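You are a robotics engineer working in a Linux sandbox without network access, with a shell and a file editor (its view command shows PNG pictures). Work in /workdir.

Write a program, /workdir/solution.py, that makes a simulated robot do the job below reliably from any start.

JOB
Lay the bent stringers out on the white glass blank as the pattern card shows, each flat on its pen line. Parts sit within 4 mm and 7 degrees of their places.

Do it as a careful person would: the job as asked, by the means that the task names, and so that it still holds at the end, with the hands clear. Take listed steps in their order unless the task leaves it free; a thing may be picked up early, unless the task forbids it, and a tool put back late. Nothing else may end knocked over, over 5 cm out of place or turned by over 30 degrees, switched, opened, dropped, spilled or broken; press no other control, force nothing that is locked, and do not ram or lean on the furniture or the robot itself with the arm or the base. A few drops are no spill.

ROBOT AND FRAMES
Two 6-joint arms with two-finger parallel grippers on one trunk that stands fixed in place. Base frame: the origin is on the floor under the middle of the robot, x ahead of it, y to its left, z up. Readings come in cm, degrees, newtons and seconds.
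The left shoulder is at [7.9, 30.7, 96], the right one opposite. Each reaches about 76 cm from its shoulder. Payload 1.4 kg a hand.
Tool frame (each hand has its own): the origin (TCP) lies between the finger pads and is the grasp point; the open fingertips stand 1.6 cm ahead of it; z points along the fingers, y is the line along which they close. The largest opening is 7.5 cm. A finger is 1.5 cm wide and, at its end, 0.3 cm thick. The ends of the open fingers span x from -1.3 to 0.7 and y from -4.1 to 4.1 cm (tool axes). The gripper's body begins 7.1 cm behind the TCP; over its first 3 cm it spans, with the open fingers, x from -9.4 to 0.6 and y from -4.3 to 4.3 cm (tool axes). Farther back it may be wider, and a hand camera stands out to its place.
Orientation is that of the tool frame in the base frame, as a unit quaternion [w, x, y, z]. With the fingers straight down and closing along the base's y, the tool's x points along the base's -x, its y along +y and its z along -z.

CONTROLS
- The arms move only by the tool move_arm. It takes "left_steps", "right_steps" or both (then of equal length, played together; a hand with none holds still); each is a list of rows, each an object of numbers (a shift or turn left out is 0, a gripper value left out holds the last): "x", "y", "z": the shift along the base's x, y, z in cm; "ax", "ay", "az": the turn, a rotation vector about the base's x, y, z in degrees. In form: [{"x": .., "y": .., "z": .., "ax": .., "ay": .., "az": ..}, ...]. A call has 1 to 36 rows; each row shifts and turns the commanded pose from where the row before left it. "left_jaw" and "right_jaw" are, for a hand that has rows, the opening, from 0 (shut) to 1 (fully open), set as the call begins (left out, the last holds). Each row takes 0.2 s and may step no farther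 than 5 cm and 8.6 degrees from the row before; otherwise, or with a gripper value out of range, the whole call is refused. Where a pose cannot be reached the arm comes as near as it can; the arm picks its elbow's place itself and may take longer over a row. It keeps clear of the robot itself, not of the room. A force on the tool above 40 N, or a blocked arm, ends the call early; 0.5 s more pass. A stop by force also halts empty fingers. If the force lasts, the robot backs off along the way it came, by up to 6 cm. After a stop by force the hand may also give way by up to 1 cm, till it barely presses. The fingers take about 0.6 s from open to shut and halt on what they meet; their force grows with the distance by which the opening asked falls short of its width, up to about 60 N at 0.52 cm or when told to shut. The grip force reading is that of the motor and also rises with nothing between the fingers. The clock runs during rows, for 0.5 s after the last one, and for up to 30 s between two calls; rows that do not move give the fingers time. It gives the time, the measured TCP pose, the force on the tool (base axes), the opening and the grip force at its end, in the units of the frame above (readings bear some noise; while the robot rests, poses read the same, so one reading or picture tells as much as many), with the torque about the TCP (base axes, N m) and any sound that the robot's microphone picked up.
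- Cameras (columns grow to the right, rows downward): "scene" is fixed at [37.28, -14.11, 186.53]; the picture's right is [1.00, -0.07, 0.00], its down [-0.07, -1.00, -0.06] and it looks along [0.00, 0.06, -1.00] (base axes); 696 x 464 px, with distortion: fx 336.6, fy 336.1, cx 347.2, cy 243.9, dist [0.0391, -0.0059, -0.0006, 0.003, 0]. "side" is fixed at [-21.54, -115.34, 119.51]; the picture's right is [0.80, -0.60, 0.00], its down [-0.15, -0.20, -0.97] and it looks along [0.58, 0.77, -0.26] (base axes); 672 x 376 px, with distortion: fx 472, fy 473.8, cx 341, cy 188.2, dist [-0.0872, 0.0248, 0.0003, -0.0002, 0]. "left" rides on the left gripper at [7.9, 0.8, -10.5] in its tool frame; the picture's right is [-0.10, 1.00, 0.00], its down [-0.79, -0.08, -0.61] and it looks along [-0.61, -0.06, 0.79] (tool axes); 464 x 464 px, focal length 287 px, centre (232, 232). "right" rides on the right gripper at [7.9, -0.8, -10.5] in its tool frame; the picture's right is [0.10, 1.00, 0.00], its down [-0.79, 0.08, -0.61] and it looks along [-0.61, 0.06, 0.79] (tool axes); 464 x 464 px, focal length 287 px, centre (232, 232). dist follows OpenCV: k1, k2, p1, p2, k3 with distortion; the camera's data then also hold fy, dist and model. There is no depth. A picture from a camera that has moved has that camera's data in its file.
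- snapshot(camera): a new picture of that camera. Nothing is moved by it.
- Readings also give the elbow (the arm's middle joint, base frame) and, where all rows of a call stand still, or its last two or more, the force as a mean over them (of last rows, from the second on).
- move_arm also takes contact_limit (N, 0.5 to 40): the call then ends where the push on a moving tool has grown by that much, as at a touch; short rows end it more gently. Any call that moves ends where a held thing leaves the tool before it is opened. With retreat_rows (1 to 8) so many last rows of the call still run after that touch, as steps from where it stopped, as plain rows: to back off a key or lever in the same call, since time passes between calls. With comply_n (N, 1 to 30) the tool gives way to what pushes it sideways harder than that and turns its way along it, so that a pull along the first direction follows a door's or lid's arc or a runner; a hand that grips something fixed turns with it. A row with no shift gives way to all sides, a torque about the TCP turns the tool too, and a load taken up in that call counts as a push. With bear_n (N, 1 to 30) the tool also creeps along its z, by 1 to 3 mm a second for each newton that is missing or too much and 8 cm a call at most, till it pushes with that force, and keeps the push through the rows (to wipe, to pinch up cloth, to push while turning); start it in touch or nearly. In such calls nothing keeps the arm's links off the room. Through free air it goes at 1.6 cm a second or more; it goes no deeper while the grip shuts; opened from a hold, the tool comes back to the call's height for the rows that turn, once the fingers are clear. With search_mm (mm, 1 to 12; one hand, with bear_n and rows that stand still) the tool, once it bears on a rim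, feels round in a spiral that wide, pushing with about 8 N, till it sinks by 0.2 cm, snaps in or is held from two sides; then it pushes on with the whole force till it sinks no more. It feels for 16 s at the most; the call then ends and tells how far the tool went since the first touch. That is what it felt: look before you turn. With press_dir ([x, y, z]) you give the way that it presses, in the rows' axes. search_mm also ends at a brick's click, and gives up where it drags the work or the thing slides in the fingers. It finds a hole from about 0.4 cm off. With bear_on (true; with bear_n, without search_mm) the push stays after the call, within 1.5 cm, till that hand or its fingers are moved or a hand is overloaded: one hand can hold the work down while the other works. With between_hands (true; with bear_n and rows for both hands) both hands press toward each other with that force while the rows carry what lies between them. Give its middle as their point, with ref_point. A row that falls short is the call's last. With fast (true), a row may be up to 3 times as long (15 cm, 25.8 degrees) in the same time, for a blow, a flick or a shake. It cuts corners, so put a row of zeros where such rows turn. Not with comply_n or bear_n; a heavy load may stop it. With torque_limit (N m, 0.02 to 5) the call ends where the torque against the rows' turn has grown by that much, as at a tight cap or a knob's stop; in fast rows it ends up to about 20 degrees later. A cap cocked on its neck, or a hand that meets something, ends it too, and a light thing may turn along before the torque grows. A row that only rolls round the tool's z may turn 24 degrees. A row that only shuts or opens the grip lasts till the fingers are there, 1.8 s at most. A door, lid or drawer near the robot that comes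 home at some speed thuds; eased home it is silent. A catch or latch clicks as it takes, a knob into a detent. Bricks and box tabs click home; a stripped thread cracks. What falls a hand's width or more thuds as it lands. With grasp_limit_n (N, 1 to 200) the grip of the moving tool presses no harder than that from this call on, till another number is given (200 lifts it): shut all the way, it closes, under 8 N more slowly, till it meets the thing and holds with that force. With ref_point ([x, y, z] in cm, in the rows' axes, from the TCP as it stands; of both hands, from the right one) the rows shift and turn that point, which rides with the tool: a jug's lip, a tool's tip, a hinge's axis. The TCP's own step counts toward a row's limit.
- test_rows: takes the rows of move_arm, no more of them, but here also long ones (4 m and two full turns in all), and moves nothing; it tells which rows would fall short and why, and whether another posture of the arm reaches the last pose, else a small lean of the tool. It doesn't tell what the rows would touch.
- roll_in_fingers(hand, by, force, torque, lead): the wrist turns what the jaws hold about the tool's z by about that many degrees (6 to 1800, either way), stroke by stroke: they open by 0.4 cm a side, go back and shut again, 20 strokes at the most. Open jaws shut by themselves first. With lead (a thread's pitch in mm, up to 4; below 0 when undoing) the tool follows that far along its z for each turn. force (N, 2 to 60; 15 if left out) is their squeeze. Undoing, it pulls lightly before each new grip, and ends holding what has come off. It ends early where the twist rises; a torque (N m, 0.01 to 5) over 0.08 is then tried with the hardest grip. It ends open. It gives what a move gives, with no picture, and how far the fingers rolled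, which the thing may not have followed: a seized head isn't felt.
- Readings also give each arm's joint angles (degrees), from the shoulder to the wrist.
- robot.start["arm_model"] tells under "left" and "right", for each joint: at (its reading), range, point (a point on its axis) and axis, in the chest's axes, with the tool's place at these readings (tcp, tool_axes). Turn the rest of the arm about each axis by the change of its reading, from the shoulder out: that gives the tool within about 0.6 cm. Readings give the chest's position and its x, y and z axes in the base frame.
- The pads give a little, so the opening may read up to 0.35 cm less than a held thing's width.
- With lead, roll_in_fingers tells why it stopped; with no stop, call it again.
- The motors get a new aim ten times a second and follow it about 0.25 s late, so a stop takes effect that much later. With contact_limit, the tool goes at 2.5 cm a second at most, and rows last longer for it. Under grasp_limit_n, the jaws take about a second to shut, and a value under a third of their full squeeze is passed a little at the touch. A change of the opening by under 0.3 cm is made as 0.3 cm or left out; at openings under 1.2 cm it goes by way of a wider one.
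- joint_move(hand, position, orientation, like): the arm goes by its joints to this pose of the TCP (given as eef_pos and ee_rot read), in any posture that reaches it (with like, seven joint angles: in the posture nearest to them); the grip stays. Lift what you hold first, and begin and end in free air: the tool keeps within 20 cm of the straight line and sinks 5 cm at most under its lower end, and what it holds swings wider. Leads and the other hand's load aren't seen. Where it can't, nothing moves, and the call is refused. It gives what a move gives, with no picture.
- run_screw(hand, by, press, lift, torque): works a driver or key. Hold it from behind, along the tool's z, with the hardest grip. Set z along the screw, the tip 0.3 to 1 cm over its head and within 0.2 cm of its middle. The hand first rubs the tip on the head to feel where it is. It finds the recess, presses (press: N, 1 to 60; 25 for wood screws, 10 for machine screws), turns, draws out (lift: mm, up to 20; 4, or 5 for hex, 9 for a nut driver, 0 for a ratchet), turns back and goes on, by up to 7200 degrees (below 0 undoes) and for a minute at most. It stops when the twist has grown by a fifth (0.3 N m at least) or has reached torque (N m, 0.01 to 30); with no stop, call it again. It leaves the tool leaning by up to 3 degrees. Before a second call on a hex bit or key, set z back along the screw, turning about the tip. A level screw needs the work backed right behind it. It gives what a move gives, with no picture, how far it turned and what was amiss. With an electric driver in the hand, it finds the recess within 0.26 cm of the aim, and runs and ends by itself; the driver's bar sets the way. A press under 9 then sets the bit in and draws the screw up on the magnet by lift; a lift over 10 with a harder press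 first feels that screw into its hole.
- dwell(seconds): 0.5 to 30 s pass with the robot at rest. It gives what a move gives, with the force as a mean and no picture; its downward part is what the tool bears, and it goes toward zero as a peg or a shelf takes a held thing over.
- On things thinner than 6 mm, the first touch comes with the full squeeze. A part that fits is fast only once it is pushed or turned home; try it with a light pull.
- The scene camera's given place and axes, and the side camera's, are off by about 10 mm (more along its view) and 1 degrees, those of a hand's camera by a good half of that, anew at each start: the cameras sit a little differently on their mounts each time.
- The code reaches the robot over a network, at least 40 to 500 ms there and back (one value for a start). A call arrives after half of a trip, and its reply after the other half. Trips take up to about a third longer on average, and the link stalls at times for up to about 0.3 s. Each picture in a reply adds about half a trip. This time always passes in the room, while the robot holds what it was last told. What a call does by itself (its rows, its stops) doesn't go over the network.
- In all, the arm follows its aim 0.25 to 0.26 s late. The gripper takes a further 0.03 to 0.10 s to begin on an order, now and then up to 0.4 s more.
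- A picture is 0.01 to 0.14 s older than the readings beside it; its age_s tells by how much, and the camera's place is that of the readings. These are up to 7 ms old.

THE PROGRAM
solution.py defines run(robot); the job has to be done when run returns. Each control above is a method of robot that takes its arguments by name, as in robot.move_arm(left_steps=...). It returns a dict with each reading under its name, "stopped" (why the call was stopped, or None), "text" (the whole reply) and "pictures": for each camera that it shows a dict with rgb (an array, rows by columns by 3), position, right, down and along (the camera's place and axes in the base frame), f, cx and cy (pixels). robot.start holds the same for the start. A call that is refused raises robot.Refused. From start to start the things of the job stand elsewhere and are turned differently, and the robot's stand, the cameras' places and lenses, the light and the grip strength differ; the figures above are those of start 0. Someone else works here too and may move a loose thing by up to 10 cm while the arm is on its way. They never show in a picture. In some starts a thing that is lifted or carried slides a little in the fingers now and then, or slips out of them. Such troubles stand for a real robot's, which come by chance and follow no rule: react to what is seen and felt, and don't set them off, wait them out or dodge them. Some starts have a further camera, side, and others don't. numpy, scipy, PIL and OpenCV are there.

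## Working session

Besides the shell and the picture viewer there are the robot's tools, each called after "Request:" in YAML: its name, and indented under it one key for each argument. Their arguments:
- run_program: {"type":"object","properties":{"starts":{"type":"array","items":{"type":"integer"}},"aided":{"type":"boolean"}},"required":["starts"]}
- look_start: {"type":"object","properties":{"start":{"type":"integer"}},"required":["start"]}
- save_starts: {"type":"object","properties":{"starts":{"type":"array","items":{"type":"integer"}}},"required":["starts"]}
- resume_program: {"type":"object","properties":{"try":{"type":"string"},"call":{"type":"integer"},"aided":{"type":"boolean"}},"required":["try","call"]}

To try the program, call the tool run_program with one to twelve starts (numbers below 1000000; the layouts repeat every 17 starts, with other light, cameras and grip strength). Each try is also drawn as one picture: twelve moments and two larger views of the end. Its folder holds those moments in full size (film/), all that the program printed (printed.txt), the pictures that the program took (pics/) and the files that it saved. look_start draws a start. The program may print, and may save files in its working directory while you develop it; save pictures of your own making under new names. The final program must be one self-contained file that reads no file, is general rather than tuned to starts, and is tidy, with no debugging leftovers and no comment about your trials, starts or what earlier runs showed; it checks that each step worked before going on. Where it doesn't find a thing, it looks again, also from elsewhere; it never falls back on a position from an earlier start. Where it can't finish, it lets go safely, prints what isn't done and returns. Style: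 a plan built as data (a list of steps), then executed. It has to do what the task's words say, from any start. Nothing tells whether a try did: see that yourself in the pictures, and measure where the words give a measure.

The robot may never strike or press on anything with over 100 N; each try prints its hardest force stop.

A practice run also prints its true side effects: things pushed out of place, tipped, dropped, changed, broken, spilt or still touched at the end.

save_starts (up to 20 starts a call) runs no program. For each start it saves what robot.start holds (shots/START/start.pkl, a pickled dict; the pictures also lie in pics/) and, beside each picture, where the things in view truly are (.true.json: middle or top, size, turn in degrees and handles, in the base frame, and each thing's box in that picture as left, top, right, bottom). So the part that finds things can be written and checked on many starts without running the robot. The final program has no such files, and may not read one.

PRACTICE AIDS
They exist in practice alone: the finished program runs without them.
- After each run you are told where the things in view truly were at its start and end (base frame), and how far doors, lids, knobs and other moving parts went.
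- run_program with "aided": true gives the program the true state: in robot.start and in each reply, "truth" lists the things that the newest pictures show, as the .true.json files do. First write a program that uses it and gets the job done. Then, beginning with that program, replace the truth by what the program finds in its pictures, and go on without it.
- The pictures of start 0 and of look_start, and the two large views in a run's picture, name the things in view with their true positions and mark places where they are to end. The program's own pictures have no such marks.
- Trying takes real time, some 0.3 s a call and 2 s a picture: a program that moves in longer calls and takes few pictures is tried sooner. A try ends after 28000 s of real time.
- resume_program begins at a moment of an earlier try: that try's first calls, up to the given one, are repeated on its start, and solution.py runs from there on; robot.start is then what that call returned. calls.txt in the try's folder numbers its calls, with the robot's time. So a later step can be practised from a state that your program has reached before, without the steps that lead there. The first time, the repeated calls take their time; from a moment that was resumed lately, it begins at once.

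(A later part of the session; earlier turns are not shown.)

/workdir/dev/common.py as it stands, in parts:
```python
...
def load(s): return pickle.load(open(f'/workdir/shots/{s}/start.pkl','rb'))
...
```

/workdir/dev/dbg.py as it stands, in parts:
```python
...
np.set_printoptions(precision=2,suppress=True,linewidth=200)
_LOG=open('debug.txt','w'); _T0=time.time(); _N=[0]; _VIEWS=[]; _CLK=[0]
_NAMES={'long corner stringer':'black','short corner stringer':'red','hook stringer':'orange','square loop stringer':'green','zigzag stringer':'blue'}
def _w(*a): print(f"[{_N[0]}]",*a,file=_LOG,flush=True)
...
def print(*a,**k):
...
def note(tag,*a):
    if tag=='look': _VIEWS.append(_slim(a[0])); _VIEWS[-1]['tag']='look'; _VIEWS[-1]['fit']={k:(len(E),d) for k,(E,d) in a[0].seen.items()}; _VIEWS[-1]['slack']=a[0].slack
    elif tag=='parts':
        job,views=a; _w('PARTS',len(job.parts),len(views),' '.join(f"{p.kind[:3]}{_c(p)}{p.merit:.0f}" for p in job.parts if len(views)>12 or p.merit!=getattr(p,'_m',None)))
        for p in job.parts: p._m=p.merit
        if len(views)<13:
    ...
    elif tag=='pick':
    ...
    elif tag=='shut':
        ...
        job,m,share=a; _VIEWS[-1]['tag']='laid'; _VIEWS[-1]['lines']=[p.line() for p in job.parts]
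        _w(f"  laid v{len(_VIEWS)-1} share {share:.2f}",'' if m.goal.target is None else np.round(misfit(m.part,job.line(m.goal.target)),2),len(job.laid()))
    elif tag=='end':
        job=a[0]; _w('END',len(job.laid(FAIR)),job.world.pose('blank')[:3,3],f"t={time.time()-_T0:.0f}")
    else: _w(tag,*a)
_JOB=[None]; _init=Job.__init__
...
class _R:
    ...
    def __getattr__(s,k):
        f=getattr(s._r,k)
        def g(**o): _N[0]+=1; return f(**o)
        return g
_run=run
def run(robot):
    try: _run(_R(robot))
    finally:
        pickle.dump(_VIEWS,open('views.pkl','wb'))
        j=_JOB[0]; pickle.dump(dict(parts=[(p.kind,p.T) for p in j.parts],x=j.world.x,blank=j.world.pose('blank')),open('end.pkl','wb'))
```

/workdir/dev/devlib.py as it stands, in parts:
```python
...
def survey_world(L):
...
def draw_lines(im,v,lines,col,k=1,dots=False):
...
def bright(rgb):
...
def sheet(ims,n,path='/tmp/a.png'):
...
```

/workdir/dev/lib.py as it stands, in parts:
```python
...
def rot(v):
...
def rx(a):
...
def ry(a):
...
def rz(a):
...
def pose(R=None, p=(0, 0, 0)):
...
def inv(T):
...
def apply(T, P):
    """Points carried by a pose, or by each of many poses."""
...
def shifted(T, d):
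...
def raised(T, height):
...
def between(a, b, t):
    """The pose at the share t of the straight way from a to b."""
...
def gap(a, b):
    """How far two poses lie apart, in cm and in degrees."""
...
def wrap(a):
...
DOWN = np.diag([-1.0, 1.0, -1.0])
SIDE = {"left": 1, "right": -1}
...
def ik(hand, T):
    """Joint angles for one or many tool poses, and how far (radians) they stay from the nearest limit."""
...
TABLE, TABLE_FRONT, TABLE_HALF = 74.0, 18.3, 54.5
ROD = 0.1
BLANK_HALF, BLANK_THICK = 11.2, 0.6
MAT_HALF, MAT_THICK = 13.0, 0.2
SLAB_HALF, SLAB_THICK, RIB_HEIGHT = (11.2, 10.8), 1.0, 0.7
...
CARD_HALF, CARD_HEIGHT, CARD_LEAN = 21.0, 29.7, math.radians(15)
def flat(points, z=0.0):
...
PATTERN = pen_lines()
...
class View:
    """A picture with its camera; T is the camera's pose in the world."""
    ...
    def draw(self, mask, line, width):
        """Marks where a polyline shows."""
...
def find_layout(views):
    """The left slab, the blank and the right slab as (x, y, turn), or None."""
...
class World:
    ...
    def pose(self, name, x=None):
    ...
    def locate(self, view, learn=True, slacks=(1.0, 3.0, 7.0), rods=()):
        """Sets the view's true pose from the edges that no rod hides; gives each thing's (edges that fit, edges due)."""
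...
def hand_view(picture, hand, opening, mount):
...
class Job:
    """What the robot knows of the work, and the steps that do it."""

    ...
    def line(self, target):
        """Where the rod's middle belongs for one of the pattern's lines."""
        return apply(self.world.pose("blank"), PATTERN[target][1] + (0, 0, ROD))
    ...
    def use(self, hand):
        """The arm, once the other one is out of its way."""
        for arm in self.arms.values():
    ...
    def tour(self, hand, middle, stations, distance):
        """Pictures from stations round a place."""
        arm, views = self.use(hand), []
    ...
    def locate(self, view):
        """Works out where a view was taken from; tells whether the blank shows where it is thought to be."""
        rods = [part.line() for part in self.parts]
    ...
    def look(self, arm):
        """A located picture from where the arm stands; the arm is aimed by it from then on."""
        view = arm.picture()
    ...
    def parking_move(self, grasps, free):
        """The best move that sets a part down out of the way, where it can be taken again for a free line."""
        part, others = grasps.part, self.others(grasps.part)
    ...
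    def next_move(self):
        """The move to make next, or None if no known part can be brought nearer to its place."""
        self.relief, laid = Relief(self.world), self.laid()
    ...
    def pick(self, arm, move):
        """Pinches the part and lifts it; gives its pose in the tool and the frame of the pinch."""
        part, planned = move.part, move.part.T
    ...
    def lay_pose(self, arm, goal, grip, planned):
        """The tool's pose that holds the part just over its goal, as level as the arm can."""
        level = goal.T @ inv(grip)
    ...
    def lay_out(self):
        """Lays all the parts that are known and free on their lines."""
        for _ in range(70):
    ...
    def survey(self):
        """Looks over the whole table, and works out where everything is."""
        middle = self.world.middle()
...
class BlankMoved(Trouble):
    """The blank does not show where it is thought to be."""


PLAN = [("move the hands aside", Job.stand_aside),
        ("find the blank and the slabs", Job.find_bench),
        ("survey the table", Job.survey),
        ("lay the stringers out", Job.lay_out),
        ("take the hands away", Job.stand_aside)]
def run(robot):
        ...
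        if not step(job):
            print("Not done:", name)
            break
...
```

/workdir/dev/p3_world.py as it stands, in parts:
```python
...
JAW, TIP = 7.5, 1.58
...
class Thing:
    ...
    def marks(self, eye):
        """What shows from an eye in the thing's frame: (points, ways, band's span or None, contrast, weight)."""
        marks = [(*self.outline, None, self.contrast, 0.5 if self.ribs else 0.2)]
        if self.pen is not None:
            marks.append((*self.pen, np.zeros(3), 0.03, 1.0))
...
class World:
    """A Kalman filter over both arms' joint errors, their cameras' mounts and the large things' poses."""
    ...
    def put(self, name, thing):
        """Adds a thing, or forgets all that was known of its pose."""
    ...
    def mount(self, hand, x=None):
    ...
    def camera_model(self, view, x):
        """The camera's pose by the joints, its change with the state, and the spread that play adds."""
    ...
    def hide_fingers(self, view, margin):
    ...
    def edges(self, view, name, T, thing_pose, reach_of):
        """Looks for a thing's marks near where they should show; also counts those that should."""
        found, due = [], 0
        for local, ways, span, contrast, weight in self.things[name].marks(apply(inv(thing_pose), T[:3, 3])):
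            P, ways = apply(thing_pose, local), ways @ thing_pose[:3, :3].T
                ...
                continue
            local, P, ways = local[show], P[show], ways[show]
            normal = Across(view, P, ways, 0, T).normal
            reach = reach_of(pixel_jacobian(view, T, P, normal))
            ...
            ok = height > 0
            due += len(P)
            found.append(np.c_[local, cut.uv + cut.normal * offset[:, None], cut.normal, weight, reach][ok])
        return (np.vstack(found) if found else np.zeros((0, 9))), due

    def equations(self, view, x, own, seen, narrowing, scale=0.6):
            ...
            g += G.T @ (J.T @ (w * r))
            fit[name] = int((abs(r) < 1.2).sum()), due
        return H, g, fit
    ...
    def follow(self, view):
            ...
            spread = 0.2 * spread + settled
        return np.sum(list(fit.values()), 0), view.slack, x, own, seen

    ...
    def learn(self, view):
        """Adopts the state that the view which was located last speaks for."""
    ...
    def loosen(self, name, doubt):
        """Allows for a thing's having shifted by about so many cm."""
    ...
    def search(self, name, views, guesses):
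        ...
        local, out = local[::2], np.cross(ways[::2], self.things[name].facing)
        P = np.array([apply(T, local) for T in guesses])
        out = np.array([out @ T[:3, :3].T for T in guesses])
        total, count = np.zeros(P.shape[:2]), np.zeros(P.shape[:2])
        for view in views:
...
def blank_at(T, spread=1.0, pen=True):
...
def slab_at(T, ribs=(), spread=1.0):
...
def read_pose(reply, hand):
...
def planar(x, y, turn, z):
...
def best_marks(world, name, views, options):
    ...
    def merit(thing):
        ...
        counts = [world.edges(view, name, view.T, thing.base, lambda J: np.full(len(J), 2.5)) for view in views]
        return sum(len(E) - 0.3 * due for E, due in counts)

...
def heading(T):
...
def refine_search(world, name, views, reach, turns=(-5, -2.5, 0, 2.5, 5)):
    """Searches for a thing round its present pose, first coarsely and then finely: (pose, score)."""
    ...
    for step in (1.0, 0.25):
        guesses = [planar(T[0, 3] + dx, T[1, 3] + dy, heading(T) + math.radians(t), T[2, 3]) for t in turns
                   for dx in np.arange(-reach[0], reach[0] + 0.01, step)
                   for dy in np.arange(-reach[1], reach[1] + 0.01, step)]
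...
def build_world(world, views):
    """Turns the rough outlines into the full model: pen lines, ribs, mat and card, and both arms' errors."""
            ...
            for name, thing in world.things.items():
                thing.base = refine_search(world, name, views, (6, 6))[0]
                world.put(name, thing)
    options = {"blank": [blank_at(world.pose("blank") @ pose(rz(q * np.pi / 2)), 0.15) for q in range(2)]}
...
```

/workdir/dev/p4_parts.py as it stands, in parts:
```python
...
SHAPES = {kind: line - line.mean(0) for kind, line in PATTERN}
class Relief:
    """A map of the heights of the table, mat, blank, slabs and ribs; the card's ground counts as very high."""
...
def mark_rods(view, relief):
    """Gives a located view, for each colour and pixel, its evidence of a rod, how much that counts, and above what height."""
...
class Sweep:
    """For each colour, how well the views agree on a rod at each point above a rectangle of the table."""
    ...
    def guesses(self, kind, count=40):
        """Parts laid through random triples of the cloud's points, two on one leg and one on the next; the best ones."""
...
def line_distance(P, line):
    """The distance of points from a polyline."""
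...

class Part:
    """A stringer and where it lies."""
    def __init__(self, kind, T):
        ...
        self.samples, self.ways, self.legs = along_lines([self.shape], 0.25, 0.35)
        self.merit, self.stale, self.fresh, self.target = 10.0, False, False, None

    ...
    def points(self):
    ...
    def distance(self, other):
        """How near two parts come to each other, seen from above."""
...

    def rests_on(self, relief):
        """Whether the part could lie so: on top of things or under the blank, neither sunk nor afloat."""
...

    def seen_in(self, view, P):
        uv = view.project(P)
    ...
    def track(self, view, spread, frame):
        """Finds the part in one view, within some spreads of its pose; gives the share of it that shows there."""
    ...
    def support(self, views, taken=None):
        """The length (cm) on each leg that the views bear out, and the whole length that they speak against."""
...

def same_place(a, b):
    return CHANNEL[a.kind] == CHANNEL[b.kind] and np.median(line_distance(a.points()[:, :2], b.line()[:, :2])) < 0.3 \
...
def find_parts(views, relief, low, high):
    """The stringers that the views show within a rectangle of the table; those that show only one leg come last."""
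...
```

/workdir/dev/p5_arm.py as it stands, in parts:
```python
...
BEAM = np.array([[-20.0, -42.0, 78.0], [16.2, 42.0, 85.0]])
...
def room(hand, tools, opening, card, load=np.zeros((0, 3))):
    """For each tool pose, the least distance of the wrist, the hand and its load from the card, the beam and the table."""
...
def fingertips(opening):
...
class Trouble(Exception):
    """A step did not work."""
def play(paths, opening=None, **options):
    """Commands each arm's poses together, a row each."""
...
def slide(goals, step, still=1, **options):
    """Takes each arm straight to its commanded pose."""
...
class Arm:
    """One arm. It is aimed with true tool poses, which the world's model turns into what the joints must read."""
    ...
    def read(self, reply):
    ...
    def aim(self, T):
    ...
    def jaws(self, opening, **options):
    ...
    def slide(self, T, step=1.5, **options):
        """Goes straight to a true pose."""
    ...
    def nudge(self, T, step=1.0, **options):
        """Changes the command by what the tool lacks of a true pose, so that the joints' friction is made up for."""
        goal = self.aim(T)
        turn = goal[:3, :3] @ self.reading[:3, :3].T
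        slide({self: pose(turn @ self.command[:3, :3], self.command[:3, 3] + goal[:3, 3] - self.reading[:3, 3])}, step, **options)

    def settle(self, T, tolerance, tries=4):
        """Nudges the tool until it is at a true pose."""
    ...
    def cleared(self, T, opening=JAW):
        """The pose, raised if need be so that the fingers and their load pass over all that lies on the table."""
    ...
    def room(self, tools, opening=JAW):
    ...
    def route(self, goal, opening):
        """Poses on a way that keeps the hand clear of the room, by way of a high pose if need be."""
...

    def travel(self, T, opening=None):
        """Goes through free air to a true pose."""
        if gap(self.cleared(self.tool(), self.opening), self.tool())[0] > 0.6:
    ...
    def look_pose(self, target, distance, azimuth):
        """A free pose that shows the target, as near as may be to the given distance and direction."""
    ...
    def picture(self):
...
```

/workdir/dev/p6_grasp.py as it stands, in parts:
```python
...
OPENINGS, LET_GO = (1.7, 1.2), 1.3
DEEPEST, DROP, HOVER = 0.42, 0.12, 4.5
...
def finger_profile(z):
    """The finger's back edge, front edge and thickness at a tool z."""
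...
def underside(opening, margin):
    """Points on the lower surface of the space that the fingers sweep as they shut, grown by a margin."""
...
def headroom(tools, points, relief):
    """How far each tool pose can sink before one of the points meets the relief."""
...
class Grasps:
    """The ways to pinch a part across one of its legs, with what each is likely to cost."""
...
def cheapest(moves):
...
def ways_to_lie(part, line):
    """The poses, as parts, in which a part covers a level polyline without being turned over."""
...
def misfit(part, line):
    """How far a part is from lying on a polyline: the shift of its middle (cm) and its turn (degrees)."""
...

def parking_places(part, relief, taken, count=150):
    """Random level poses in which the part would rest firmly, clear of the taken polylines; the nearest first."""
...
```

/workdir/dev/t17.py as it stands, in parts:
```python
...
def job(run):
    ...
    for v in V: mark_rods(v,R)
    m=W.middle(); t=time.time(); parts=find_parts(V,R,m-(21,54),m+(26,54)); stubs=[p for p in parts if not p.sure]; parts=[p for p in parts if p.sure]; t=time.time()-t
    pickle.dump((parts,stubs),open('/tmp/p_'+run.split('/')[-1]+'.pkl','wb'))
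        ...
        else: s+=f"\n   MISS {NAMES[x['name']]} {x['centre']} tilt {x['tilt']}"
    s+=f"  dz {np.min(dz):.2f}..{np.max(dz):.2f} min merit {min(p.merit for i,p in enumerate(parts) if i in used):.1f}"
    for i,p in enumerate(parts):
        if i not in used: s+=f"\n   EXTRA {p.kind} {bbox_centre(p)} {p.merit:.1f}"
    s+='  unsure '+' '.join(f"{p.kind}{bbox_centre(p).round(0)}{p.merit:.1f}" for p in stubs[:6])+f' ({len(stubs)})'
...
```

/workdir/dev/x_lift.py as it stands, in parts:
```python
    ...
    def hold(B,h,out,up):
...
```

```bash
cd /workdir/runs && grep -v "hover\|shut" 017_start3/debug.txt | cut -c1-200 | head -60; tail -1 017_start3/debug.txt
```

```text
[66] PARTS 14 30 bla[ 45.4 -14.   74.9]12 bla[47.8 20.1 75.8]12 bla[48.2 13.9 75.3]12 bla[42.1 12.3 76. ]12 gre[ 40.5 -18.7  75. ]9 gre[ 49.5 -12.   74.9]8 red[ 48.5 -32.9  75.8]8 red[34.5 -7.  75. ]8
[68] PICK v0 red [34.5 -7.  75. ] ->5 right cost 0.3 open 1.7 pr True z [-0.    0.01 -1.  ] share 0.97 moved 0.01 0.2 t=129
[94]   laid v5 share 0.97 [0.1 0.2] 1
[96] PICK v6 black [ 45.4 -14.   74.9] ->0 right cost 0.3 open 1.7 pr True z [-0. -0. -1.] share 0.98 moved 0.01 0.0 t=168
[118]   laid v10 share 0.98 [0.04 0.7 ] 2
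[126] PARTS 14 4 gre[ 49.5 -12.   74.9]9 red[ 48.9 -10.4  75. ]7
[128] PICK v15 red [ 37.8 -16.6  75.1] ->7 right cost 0.6 open 1.7 pr True z [ 0.04 -0.01 -1.  ] share 0.96 moved 0.01 0.1 t=219
[147]   laid v18 share 0.97 [0.15 0.35] 3
[155] PARTS 16 4 gre[ 40.5 -18.7  75. ]11 red[ 35.9 -19.9  75. ]8 gre[ 49.  -12.   76.6]5 gre[ 47.4 -13.6  76.3]5
[157] PICK v23 green [ 40.6 -18.7  75. ] ->11 right cost 0.2 open 1.7 pr True z [-0.01 -0.   -1.  ] share 0.98 moved 0.01 0.1 t=271
[176]   laid v26 share 0.98 [0.07 0.08] 4
[178] PICK v27 red [ 48.6 -32.9  75.8] ->1 right cost 0.3 open 1.7 pr True z [-0.01  0.01 -1.  ] share 0.97 moved 0.03 0.5 t=304
[204]   laid v32 share 0.97 [0.11 0.49] 5
[206] ## Trouble: the blank is not where it was
[210] PICK v33 blue [ 46.1 -44.8  75.9] ->13 right cost 0.9 open 1.7 pr True z [-0.01 -0.01 -1.  ] share 0.97 moved 0.06 0.2 t=348
[240]   laid v39 share 0.97 [0.12 0.3 ] 6
[242] PICK v40 black [42.2 12.3 76. ] ->6 right cost 1.8 open 1.7 pr False z [ 0.27  0.04 -0.96] share 0.96 moved 0.05 0.3 t=391
[253] ## Trouble: the blank is not where it was
[265] PARTS 17 4 bla[ 37.6 -19.1  75. ]12 red[ 35.8 -19.9  75. ]8 red[ 46.9 -12.5  76.5]5
[267] PICK v45 black [ 37.6 -19.1  75. ] ->6 right cost 0.8 open 1.7 pr True z [ 0.  0. -1.] share 0.98 moved 0.02 0.3 t=431
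[284]   laid v48 share 0.98 [0.11 0.51] 7
[293] PARTS 17 4 bla[48.2 14.  75.5]12
[295] PICK v53 black [48.2 14.  75.5] ->4 left cost 1.6 open 1.7 pr True z [-0.02 -0.36 -0.93] share 0.95 moved 0.07 2.9 t=481
[326]   laid v59 share 0.98 [0.12 0.13] 8
[329] PICK v60 blue [ 50.9 -44.4  75.8] ->10 right cost 1.9 open 1.7 pr True z [-0.01 -0.01 -1.  ] share 0.97 moved 0.11 0.5 t=547
[347]   laid v63 share 0.97 [0.05 0.33] 9
[350] PICK v64 black [47.9 20.1 75.8] ->None left cost 5.2 open 1.7 pr True z [ 0. -0. -1.] share 0.98 moved 0.09 1.1 t=591
[377]   laid v69 share 0.98  9
[379] PICK v70 black [44.1 18.7 75.8] ->None left cost 5.1 open 1.7 pr False z [ 0.  0. -1.] share 0.98 moved 0.05 0.3 t=641
[403]   laid v74 share 0.98  9
[405] PICK v75 black [43.9 18.7 75.8] ->None left cost 5.1 open 1.7 pr False z [ 0.    0.01 -1.  ] share 0.98 moved 0.01 0.2 t=673
[423]   laid v78 share 0.98  9
[425] PICK v79 black [44.  18.7 75.8] ->None left cost 5.1 open 1.7 pr False z [-0. -0. -1.] share 0.98 moved 0.01 0.3 t=696
[443]   laid v82 share 0.98  9
[445] PICK v83 black [44.  18.7 75.8] ->None left cost 5.1 open 1.7 pr False z [-0.   -0.01 -1.  ] share 0.98 moved 0.01 0.1 t=721
[463]   laid v86 share 0.98  9
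[465] PICK v87 black [43.9 18.7 75.8] ->None left cost 5.1 open 1.7 pr False z [-0. -0. -1.] share 0.98 moved 0.01 0.1 t=746
[482]   laid v90 share 0.98  9
[484] PICK v91 black [44.1 18.7 75.8] ->None left cost 5.1 open 1.7 pr False z [-0. -0. -1.] share 0.98 moved 0.01 0.3 t=769
[501]   laid v94 share 0.98  9
[503] PICK v95 black [44.  18.7 75.8] ->None left cost 5.1 open 1.7 pr False z [-0. -0. -1.] share 0.98 moved 0.01 0.3 t=793
[519]   laid v98 share 0.98  9
[521] PICK v99 black [44.  18.8 75.8] ->None left cost 5.1 open 1.7 pr False z [ 0.  0. -1.] share 0.98 moved 0.01 0.2 t=815
[537]   laid v102 share 0.98  9
[539] PICK v103 black [44.  18.8 75.8] ->None left cost 5.1 open 1.7 pr False z [ 0.  0. -1.] share 0.98 moved 0.01 0.2 t=840
[558]   laid v106 share 0.98  9
[560] PICK v107 black [44.  18.7 75.8] ->None left cost 5.1 open 1.7 pr False z [ 0.  0. -1.] share 0.98 moved 0.00 0.3 t=865
[585]   laid v112 share 0.97  9
[587] PICK v113 black [44.1 18.6 75.8] ->None left cost 5.1 open 1.7 pr False z [-0.   -0.01 -1.  ] share 0.97 moved 0.01 0.1 t=897
[605]   laid v116 share 0.96  9
[607] PICK v117 black [44.  18.6 75.8] ->None left cost 5.1 open 1.7 pr False z [ 0.    0.02 -1.  ] share 0.97 moved 0.03 0.2 t=921
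[625]   laid v120 share 0.97  9
[627] PICK v121 black [44.  18.6 75.8] ->None left cost 5.1 open 1.7 pr False z [ 0.    0.02 -1.  ] share 0.97 moved 0.01 0.1 t=946
[646]   laid v124 share 0.98  9
[648] PICK v125 black [44.  18.7 75.8] ->None left cost 5.1 open 1.7 pr False z [-0. -0. -1.] share 0.98 moved 0.01 0.1 t=969
[673]   laid v129 share 0.98  9
[675] PICK v130 black [44.  18.7 75.8] ->None left cost 5.1 open 1.7 pr False z [-0. -0. -1.] share 0.98 moved 0.01 0.1 t=999
[693]   laid v133 share 0.98  9
[695] PICK v134 black [44.1 18.8 75.8] ->None left cost 5.1 open 1.7 pr False z [-0. -0. -1.] share 0.98 moved 0.01 0.3 t=1023
[714]   laid v137 share 0.98  9
[1376] END 9 [ 43.31 -12.53  75.04] t=2020
```

```bash
cd /workdir/runs/017_start3 && ls pics | sed -n '60,66p'; ls pics | wc -l; du -sh .; sed -n '204,207p;252,254p' calls.txt; cat pics/$(ls pics | grep json | sed -n 40p); df -h /workdir | tail -1
```

```text
071_right.png
074_right.json
074_right.png
076_right.json
076_right.png
079_right.json
079_right.png
648
109M	.
204 362.8 s snapshot
205 368.6 s move_arm
206 368.8 s snapshot
207 370.2 s move_arm
252 431.6 s move_arm
253 431.8 s snapshot
254 433.7 s move_arm
{"position": [25.07, 5.7, 86.15], "right": [0.2857, 0.9583, -0.0007], "down": [0.7652, -0.2277, 0.6022], "along": [0.5769, -0.1726, -0.7984], "f": 287.0, "cx": 232.0, "cy": 232.0, "age_s": 0.017}/dev/vda        252G  3.7G   78G   5% /
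```

```bash
cd /workdir/dev && cat >> devlib.py <<'E'
def pic_of(run,n):
    import json
    f=glob.glob(f'{run}/pics/{n:03d}_*.json')[0]; d=json.load(open(f)); d['rgb']=cv2.imread(f[:-4]+'png')[...,::-1].copy(); return f.split('_')[-1][:-5],d
E
cat > t42.py <<'E'
from devlib import *
import os,json
run='../runs/017_start3'
st=pickle.load(open('../shots/3/start.pkl','rb'))
ns=sorted(int(os.path.basename(f)[:-5].split('_')[0]) for f in glob.glob(run+'/pics/*.json') if not os.path.basename(f).startswith('000'))
sc=pic_of(run,ns[0])[1]; L=dict(start=st,layout=find_layout([View(sc)]),views=[dict(h=h,pic=p,w=7.5) for h,p in (pic_of(run,n) for n in ns[1:31])])
W,V=survey_world(L); ims=[]
for n,w in ((206,7.5),(253,.2)):
    h,p=pic_of(run,n); v=hand_view(p,h,w,W.nominal[h]); print(W.locate(v,learn=False),v.slack)
    im=bright(v.rgb).copy(); B=W.pose('blank'); draw_lines(im,v,[apply(B,l) for _,l in PATTERN]+[apply(B,W.things['blank'].rim)],(255,0,255)); ims.append(im)
sheet(ims,2)
E
python3 t42.py
```

```text
{'blank': (156, 178), 'left': (7, 10), 'right': (21, 24), 'mat': (60, 62), 'card': (0, 0)} 1.0
{'blank': (167, 211), 'left': (61, 64), 'right': (49, 50), 'mat': (46, 50), 'card': (1, 16)} 1.0
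```

View /tmp/a.png

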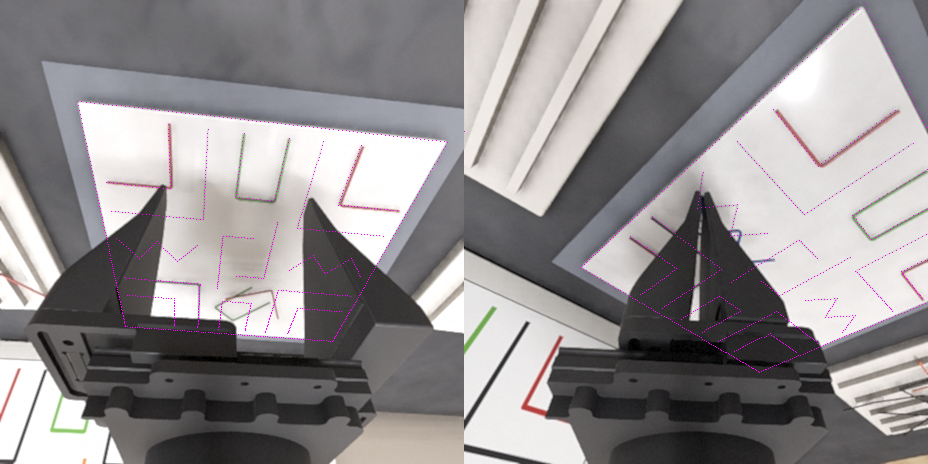

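```bash
cd /workdir/dev && python3 - <<'E'
s=open('p3_world.py').read()
s=s.replace('''        marks = [(*self.outline, None, self.contrast, 0.5 if self.ribs else 0.2)]
''','''        side_shows = ((eye - self.outline[0]) * np.cross(self.outline[1], self.facing)).sum(1) > 0
        marks = [(*self.outline, None, self.contrast, 0.5 if self.ribs else 0.3 - 0.15 * side_shows)]
''')
s=s.replace('''        """Looks for a thing's marks near where they should show; also counts those that should."""
        found, due = [], 0
''','''        """Looks for a thing's marks near where they should show; also counts its outline's and other marks that should."""
        found, due = [], np.zeros(2, int)
''')
s=s.replace('''            local, P, ways = local[show], P[show], ways[show]
''','''            local, P, ways, weight = local[show], P[show], ways[show], (weight * show)[show]
''')
s=s.replace('''            due += len(P)
            found.append(np.c_[local, cut.uv + cut.normal * offset[:, None], cut.normal, weight, reach][ok])
        return (np.vstack(found) if found else np.zeros((0, 9))), due
''','''            sort = np.full(len(P), int(span is not None))
            due[sort[0]] += len(P)
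            found.append(np.c_[local, cut.uv + cut.normal * offset[:, None], cut.normal, weight, reach, sort][ok])
        return (np.vstack(found) if found else np.zeros((0, 10))), due
''')
s=s.replace("fit[name] = int((abs(r) < 1.2).sum()), due","fit[name] = np.bincount(E[abs(r) < 1.2, 9].astype(int), minlength=2), due")
s=s.replace("return np.sum(list(fit.values()), 0), view.slack","return np.sum(list(fit.values()), (0, 2)), view.slack")
s=s.replace("len(E) - 0.3 * due for E, due in counts","len(E) - 0.3 * due.sum() for E, due in counts")
s=s.replace('''        guesses = [planar(T[0, 3] + dx, T[1, 3] + dy, heading(T) + math.radians(t), T[2, 3]) for t in turns
''','''        guesses = [pose(rz(math.radians(t)) @ T[:3, :3], T[:3, 3] + (dx, dy, 0)) for t in turns
''')
s=s.replace("thing.base = refine_search(world, name, views, (6, 6))[0]\n","T = refine_search(world, name, views, (6, 6))[0]\n                thing.base = planar(*T[:2, 3], heading(T), thing.base[2, 3])\n")
s=s.replace('''        P = np.array([apply(T, local) for T in guesses])
        out = np.array([out @ T[:3, :3].T for T in guesses])
''','''        guesses = np.array(guesses)
        P, out = apply(guesses, local), out @ guesses[:, :3, :3].transpose(0, 2, 1)
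''')
open('p3_world.py','w').write(s)

s=open('p4_parts.py').read()
a=s.index('def same_place')
s=s[:a]+'''def find_parts(views, relief, low, high, known=()):
    """The stringers, besides the known ones, that the views show within a rectangle of the table."""
    sweep = Sweep(views, low, high)
    taken = [np.zeros(view.log.shape, np.uint8) for view in views]
    options = [guess.fit(views) for kind in SHAPES for guess in sweep.guesses(kind)]
    options = [part for part in options if part.rests_on(relief)]

    def merit(part):
        legs, against = part.support(views, taken)
        part.bent = np.sort(legs)[-2] > 0.7 and against < 0.3 * legs.sum()
        part.merit = (legs.sum() - 1.5 * against) / (0.25 * len(part.samples))
        return legs.sum() - 1.5 * against + 2 * part.bent - 2.5

    def take(part):
        for view, mask in zip(views, taken):
            view.draw(mask, part.line(), 4)

    for part in known:
        take(part)
    chosen = []
    while options:
        merits = [merit(part) for part in options]
        best = options[int(np.argmax(merits))]
        if max(merits) > 0:
            chosen.append(best)
            take(best)
        options = [part for part, m in zip(options, merits) if m > 0 and part is not best]
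    return [part for part in chosen if part.bent
            and (part.merit > 0.8 or part.balanced(relief, [other for other in [*chosen, *known] if other is not part]))]
'''
s=s.replace('''    def seen_in(self''','''    def balanced(self, relief, others):
        """Whether the part's middle is borne by what it touches."""
        P = self.points()
        touching = P[:, 2] - relief.height(P) < ROD + 0.45
        for other in others:
            touching |= line_distance(P, other.line()) < 0.55
        return touching.any() and overhang(P[touching], P.mean(0)) < 0.8

    def seen_in(self''')
s=s.replace('''class Part:''','''def overhang(P, middle):
    """How far, seen from above, a point lies outside the hull of others; below zero inside."""
    return -cv2.pointPolygonTest(cv2.convexHull(P[:, :2].astype(np.float32)), tuple(middle[:2]), True)


class Part:''')
s=s.replace("self.merit, self.stale, self.fresh, self.target = 10.0, False, False, None","self.merit, self.stale, self.fresh, self.target = 1.0, False, False, None")
s=s.replace('''    def rests_on(self''','''    def height_over(self, other):
        """How much higher than another part this one is where they cross, or None."""
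        P, Q = self.points(), other.points()
        far, k = cKDTree(Q[:, :2]).query(P[:, :2])
        return (P[:, 2] - Q[k, 2])[far < 0.3].max() if far.min() < 0.3 else None

    def rests_on(self''')
open('p4_parts.py','w').write(s)

s=open('p6_grasp.py').read()
a=s.index('def parking_places')
s=s[:a]+'''def parking_places(part, relief, allowed, count=150):
    """Random level poses, among the allowed ones, in which the part would rest firmly; the nearest first."""
    random, goals = np.random.default_rng(0), []
    upright = pose(rx(0 if part.T[2, 2] > 0 else np.pi))
    for x, y, turn in random.uniform((-13, -46, -np.pi), (12, 46, np.pi), (2500, 3)):
        T = relief.table @ planar(x, y, turn, 0) @ upright
        P = apply(T, np.vstack([part.shape, part.samples]))
        heights = relief.height(P)
        around = relief.height(P + np.array([[[0.5, 0.5, 0]], [[0.5, -0.5, 0]], [[-0.5, 0.5, 0]], [[-0.5, -0.5, 0]]]))
        if (around.max() < min(heights.max() + 0.12, TABLE + 2.5) and apply(inv(relief.table), P)[:, 0].min() > 2 - TABLE_FRONT
                and overhang(P[heights > heights.max() - 0.12], P.mean(0)) < -0.45 and allowed(P)):
            goals.append(Part(part.kind, raised(T, heights.max() + ROD - T[2, 3])))
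            if len(goals) == count:
                break
    return sorted(goals, key=lambda goal: np.linalg.norm(goal.T[:2, 3] - (part.T[:2, 3] + relief.table[:2, 3]) / 2))


# ---------------------------------------------------------- moving the blank

LEAN, LIFT, INSET = math.radians(30), 3.0, 5.0


def squared(B):
    """The blank's pose with those of its axes that lie nearest to the robot's."""
    return B @ pose(rz(wrap(4 * heading(B)) / 4 - heading(B)))


def blank_grid(step):
    return flat(list(itertools.product(np.linspace(-BLANK_HALF, BLANK_HALF, round(2 * BLANK_HALF / step) + 1), repeat=2)))


def beyond_blank(B, P):
    """How far points lie outside the blank's outline; below zero inside."""
    return abs(apply(inv(B), P)[:, :2]).max(1) - BLANK_HALF


def resting_blank(x, y, turn, relief):
    """The pose in which the blank comes to rest with its middle there, or None if it would rock or slope much."""
    P = apply(planar(x, y, turn, 0), blank_grid(0.45))
    P[:, 2] = np.where(apply(inv(relief.table), P)[:, 0] > 0.5 - TABLE_FRONT, relief.height(P, relief.fixed), TABLE - 5)
    rows = np.c_[P[:, :2] - (x, y), np.ones(len(P))]
    planes = np.array([linprog((dx, dy, 1), -rows, -P[:, 2], bounds=(None, None)).x for dx in (-1.2, 1.2) for dy in (-1.2, 1.2)])
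    a, b, z = planes.mean(0)
    if np.ptp(planes[:, :2], axis=0).max() > 0.025 or math.hypot(a, b) > 0.14:
        return None
    return pose(rot((b, -a, 0)) @ rz(turn), (x, y, z)) @ pose(None, (0, 0, BLANK_THICK))


def blank_hold(B, hand, pitch, out=0.0):
    """The tool's pose that leans outward and sets its outer fingertip against the foot of the blank's side."""
    s, B = SIDE[hand], squared(B)
    R = B[:3, :3] @ rx(-s * LEAN) @ ry(pitch) @ DOWN
    return pose(R, apply(B, (0, s * (BLANK_HALF + out), -BLANK_THICK)) - R @ (-0.55 * np.sign(pitch), s * JAW / 2, TIP))


def hold_pitch(hand, places, card):
    """The least pitch of the tool with which a hand can hold and lift the blank at all these places, or None."""
    for pitch in np.radians([0, -12, 12, -24]):
        tools = np.array([raised(blank_hold(B, hand, pitch, out), up) for B in places for out in (1, -INSET) for up in (0, LIFT + 2)])
        if ik(hand, tools)[1].min() > 0.06 and room(hand, tools, JAW, card).min() > 0.3:
            return pitch
    return None
'''
open('p6_grasp.py','w').write(s)
E
cat > p7_job.py <<'E'


# ------------------------------------------------------------------ the job

# Where a hand looks from: ahead of and outward from the middle of a place, and from which direction (degrees).
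SURVEY = [(0, -5, 0), (0, 8, -70), (-7, 14, -35), (8, 14, 20), (-6, 28, 0), (7, 27, -90), (-11, 38, 35), (-3, 46, -30),
          (10, 44, 10), (15, 33, 50), (17, 18, -20), (3, 30, 80), (-12, 22, -80), (-10, 3, -40), (11, 0, -45)]
CLOSE_LOOK = [(0, 0, 0), (1, -1, -75), (-1, 1, 75), (0, 0, -35)]
WIDE_LOOK = [(6, 6, 10), (5, -6, -70), (-6, -6, -20), (-5, 6, 70), (0, 0, 40), (0, 0, -45)]
BLANK_LOOK = [(-3, 3, 20), (4, 4, -25), (0, 1, -80)]
# Shift (cm) and turn (degrees) up to which a part counts as laid, at first and after several tries.
GOOD, FAIR = (0.24, 4.0), (0.32, 5.5)
# How far a part may have turned and shifted since it was last seen: loose, just laid, and in the fingers.
LOOSE = (0.03, 0.03, 0.08, 0.35, 0.35, 0.05)
LAID = (0.005, 0.005, 0.08, 0.3, 0.3, 0.02)
HELD = (0.2, 0.08, 0.015, 0.35, 0.04, 0.08)
SQUEEZE, PRESS = 15.0, 0.45


def note(*a):
    pass


class BlankMoved(Trouble):
    """The blank does not show where it is thought to be."""


class Job:
    """What the robot knows of the work, and the steps that do it."""

    def __init__(self, robot):
        self.robot = robot
        self.world = World({hand: inv(read_pose(robot.start, hand)) @ View(robot.start["pictures"][hand]).T for hand in SIDE})
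        self.arms = {hand: Arm(robot, self.world, hand) for hand in SIDE}
        self.parts, self.misses, self.tries, self.parkings = [], [], [0] * len(PATTERN), 0
        self.relief = self.blank = self.home = self.unseen = self.held = None
        self.checked, self.surveys = False, 0

    # What is known

    def line(self, target):
        """Where the rod's middle belongs for one of the pattern's lines."""
        return apply(self.blank, PATTERN[target][1] + (0, 0, ROD))

    def laid(self):
        """The parts that lie on their lines, by line."""
        return {target: part for target, (kind, _) in enumerate(PATTERN) for part in self.parts
                if part.kind == kind and not part.stale and np.linalg.norm(part.T[:3, 3] - self.line(target).mean(0)) < 1
                and np.all(np.less(misfit(part, self.line(target)), GOOD if self.tries[target] < 3 else FAIR))}

    def free_lines(self):
        laid = self.laid()
        return [target for target in range(len(PATTERN)) if target not in laid]

    def lacking(self, kind, parts):
        return sum(k == kind for k, _ in PATTERN) > sum(part.kind == kind and len(self.misses_at(part)) < 3 for part in parts)

    def pinned(self, part):
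        P = apply(inv(self.blank), part.points())
        under = abs(P[:, :2]).max(1) < BLANK_HALF - 0.15
        return under.any() and P[under, 2].max() < -0.35

    def in_the_way(self, part):
        """Whether the part lies on the blank, or where the blank is to go back to."""
        return min(beyond_blank(B, part.points()).min() for B in (self.blank, self.home)) < 0.3 and not self.pinned(part)

    def others(self, part):
        return [other for other in self.parts if other is not part]

    def misses_at(self, part):
        return [tool for kind, tool in self.misses if kind == part.kind and line_distance(tool[:2, 3], part.line()[:, :2]) < 2]

    def follow_blank(self):
        """Takes over the blank's pose from the world's model; the parts that lie on it go along."""
        now = self.world.pose("blank")
        for part in self.parts:
            if beyond_blank(self.blank, part.line()).max() < 0 and not self.pinned(part):
                part.T = now @ inv(self.blank) @ part.T
        self.blank = now

    # Looking

    def use(self, hand):
        """The arm, once the other one is out of its way."""
        for arm in self.arms.values():
            if arm.hand != hand and gap(arm.tool(), arm.rest)[0] > 4:
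                arm.travel(arm.rest, JAW)
        return self.arms[hand]

    def tour(self, hand, middle, stations, distance):
        """Pictures from stations round a place."""
        arm, views = self.use(hand), []
        for ahead, out, azimuth in stations:
            target = np.r_[middle[:2] + (ahead, SIDE[hand] * out), TABLE + 1]
            T = arm.look_pose(target, distance, SIDE[hand] * math.radians(azimuth))
            if T is not None:
                arm.travel(T, JAW)
                views.append(arm.picture())
        return views

    def both_tour(self, middle, stations, distance):
        away_first = sorted(SIDE, key=lambda hand: -gap(self.arms[hand].tool(), self.arms[hand].rest)[0])
        return [view for hand in away_first for view in self.tour(hand, middle, stations, distance)]

    def locate(self, view):
        """Works out where a view was taken from; tells whether the blank shows where it is thought to be."""
        rods, spread = [part.line() for part in self.parts], self.world.P.copy()
        for doubt in (0.01, 0.4):
            self.world.loosen("blank", doubt)
            fit, due = self.world.locate(view, learn=False, rods=rods)["blank"]
            note("locate", view, fit, due)
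            if due[0] < 8 or fit[0] > 0.5 * due[0] or fit[1] > 0.5 * due[1] + 10:
                self.world.learn(view)
                self.follow_blank()
                return True
        self.world.P = spread
        return False

    def look(self, arm):
        """A located picture from where the arm stands; the arm is aimed by it from then on."""
        view = arm.picture()
        if not self.locate(view):
            raise BlankMoved("the blank is not where it was")
        arm.error = view.T @ inv(self.world.mount(arm.hand)) @ inv(self.world.tool(arm.hand, view.joints))
        mark_rods(view, self.relief)
        note("look", view)
        return view

    def take_in(self, views, middle, reach):
        """Brings what is known of the parts within a rectangle into line with the located views."""
        self.relief, laid = Relief(self.world), self.laid().values()
        for view in views:
            mark_rods(view, self.relief)

        def inside(part):
            return np.all(abs(part.T[:2, 3] - middle[:2]) < reach)

        def borne_out(part):
            legs, against = (part.fit(views, spread=LAID) if part in laid else part.fit(views)).support(views)
            return against < 0.2 * legs.sum() + 0.3 and (part not in laid or legs.sum() > 2)

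        kept = [part for part in self.parts if not inside(part) or not part.stale and borne_out(part)]
        found = find_parts(views, self.relief, middle[:2] - reach - 5, middle[:2] + reach + 5, [p for p in kept if not p.stale])
        self.parts = found + [old for old in kept if not old.stale or not any(
            new.kind == old.kind and gap(new.T, old.T)[0] < 2.5 for new in found)]
        for part in self.parts:
            part.fresh = inside(part) and np.max(reach) < 7
        for part in found:
            part.stale = part.merit < 0.7 and not part.fresh
        note("parts", self, views)

    def study(self, views, middle, reach):
        if sum(not self.locate(view) for view in views) > 0.4 * len(views):
            raise BlankMoved("the blank is not where it was")
        self.take_in(views, middle, np.array(reach))

    def seek(self, part):
        """Looks closely where a part was, and farther round if it has gone."""
        middle, hand = part.T[:3, 3], "left" if part.T[1, 3] > 0 else "right"
        self.study(self.tour(hand, middle, CLOSE_LOOK, 20), middle, 5)
        if self.lacking(part.kind, self.parts) and not any(p.kind == part.kind and p.fresh for p in self.parts
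                                                           if p not in self.laid().values()):
            self.study(self.tour(hand, middle, WIDE_LOOK, 25), middle, 13)

    def find_blank(self, guess, reach):
        """Finds the blank anew, within some cm of a guess, and looks over what lies on and round it."""
        views = self.both_tour(guess[:3, 3], BLANK_LOOK, 27)
        self.world.put("blank", blank_at(guess))
        for view in views:
            self.world.hide_fingers(view, 3)
            view.T = self.world.camera_model(view, self.world.x)[0]
        T, score = refine_search(self.world, "blank", views, (reach, reach), np.linspace(-3 * reach, 3 * reach, 15))
        note("find_blank", T[:3, 3], score)
        if score < 0.45:
            self.world.put("blank", blank_at(self.blank, 0.05))
            raise BlankMoved("the blank was not found")
        self.world.put("blank", blank_at(T, 0.2))
        self.world.loosen("blank", 1.0)
        for _ in range(2):
            for view in views:
                self.locate(view)
        self.study(views, self.blank[:3, 3], 14)

    # Planning the moves

    def moves_to_lines(self, grasps, free, others):
        """For each free line the best move that lays the part on it, clear of the other parts, or None."""
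        moves = []
        for target in free:
            goals = [goal for goal in ways_to_lie(grasps.part, self.line(target))
                     if all(goal.distance(other) > 0.7 or self.pinned(other) for other in others)]
            for goal in goals:
                goal.target = target
            moves.append(grasps.best(goals, others))
        return moves

    def parking_move(self, grasps, free):
        """The best move that sets a part down out of the way, where it can be taken again for a free line."""
        part, others, moves = grasps.part, self.others(grasps.part), []
        clearing, aside = self.in_the_way(part), gap(self.blank, self.home)[0] > 4

        def allowed(P):
            return ((not clearing and not aside or min(beyond_blank(B, P).min() for B in (self.blank, self.home)) > 2)
                    and all(line_distance(P[:, :2], other.line()[:, :2]).min() > 1.6 for other in others))

        for goal in parking_places(part, self.relief, allowed):
            move = grasps.best([goal], others)
            onward = move and cheapest(self.moves_to_lines(Grasps(goal, others, self.relief, []), free, []))
            if onward or move and clearing:
                moves.append(move._replace(cost=move.cost + (onward.cost if onward else 10) + 3))
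                if len(moves) == 15:
                    break
        return cheapest(moves)

    def lateness(self, part):
        """What speaks for leaving a part till later: others lie on it, it is in nobody's way, or it is doubtful."""
        heights = [other.height_over(part) for other in self.others(part) if not self.pinned(other)]
        return (sum(np.interp(h, (-0.1, 0.15), (0, 12)) for h in heights if h is not None)
                + 6 * (not self.in_the_way(part)) + self.doubt(part))

    def doubt(self, part):
        return 40 * max(0, 0.7 - part.merit) + 2 * len(self.misses_at(part))

    def next_move(self):
        """The move to make next, or None if no known part can be brought nearer to its place."""
        self.relief, laid, options = Relief(self.world), self.laid(), []
        for kind in SHAPES:
            free = [t for t, (k, _) in enumerate(PATTERN) if k == kind and t not in laid and self.tries[t] < 8]
            loose = [part for part in self.parts if part.kind == kind and part not in laid.values()
                     and not self.pinned(part) and len(self.misses_at(part)) < (6 if part.merit > 0.7 else 2)]
            if free and loose:
                grasps = [Grasps(part, self.others(part), self.relief, self.misses_at(part)) for part in loose]
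                table = [self.moves_to_lines(g, free, self.others(g.part)) for g in grasps]
                costs = np.array([[(move.cost if move else 12) + self.doubt(part) - 4 * (misfit(part, self.line(t))[0] < 1.5)
                                   for t, move in zip(free, moves)] for part, moves in zip(loose, table)])
                options += [(self.lateness(loose[i]) + min(costs[i, j], 5.5), grasps[i], table[i][j], table[i], free)
                            for i, j in zip(*linear_sum_assignment(costs))]
        for _, grasps, move, moves, free in sorted(options, key=lambda option: option[0]):
            if move is None or move.cost > 5:
                move, unhindered = cheapest(moves), cheapest(self.moves_to_lines(grasps, free, []))
                if self.parkings < 14 and (not unhindered or unhindered.cost > 5 or not move and self.in_the_way(grasps.part)):
                    move = cheapest([move, self.parking_move(grasps, free)])
            if move:
                return move
        return None

    # Moving one part

    def open_up(self, arm, T):
        """The opening that gives the camera the best view and still has room."""
        return JAW if arm.room([T])[0] > 1 else 3.5

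    def check_hold(self, arm, part):
        if not 0.1 < arm.opening < 0.34:
            raise Trouble(f"the fingers do not hold the {part.kind} stringer; they are {arm.opening:.2f} cm apart")

    def pick(self, arm, move):
        """Pinches the part and lifts it; gives its pose in the tool and the frame of the pinch."""
        part, planned = move.part, move.part.T
        above = arm.cleared(raised(move.tool, HOVER))
        arm.travel(above, self.open_up(arm, above))
        view = self.look(arm)
        share = part.track(view, LOOSE, pose(None, part.T[:3, 3]))
        note("pick", self, move, share, gap(planned, part.T))
        if share < 0.75 and not part.fresh:
            part.T, part.stale = planned, True
            raise Trouble(f"the {part.kind} stringer is not where it was")
        if share < 0.5:
            part.T = planned
        tool, pinch = (part.T @ inv(planned) @ T for T in (move.tool, move.grip))
        self.misses.append((part.kind, tool))
        for other in self.others(part):
            height = other.height_over(part)
            other.stale |= height is not None and height > -0.1 and not self.pinned(other)
            other.fresh = False
        part.stale, self.checked = True, False
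        arm.slide(raised(tool, 1.4), opening=move.opening, still=2)
        arm.settle(raised(tool, 1.2), 0.2, 2)
        arm.nudge(raised(tool, -PRESS if move.pressed else 0), 0.6)
        if not move.pressed:
            arm.settle(tool, 0.15, 3)
        arm.jaws(0, grasp_limit_n=SQUEEZE)
        note("shut", arm, tool)
        self.check_hold(arm, part)
        along = (inv(pinch) @ arm.tool() @ inv(tool) @ pinch)[0, 3]
        grip, pinch = inv(tool) @ pinch @ pose(None, (-along, 0, 0)) @ inv(pinch) @ part.T, inv(tool) @ pinch
        arm.load, self.held = apply(grip, part.shape), (arm, part, grip)
        arm.slide(raised(tool, 1.5), 0.5, still=0)
        arm.slide(arm.cleared(raised(tool, HOVER), 0), still=0)
        self.check_hold(arm, part)
        self.misses.pop()
        return grip, pinch

    def lay_pose(self, arm, goal, grip, planned):
        """The tool's pose that holds the part just over its goal, as level as the arm can."""
        for share in (1, 0.6, 0.3, 0):
            R = between(planned, goal.T @ inv(grip), share)[:3, :3]
            lack = goal.T[:3, :3] @ (R @ grip[:3, :3]).T
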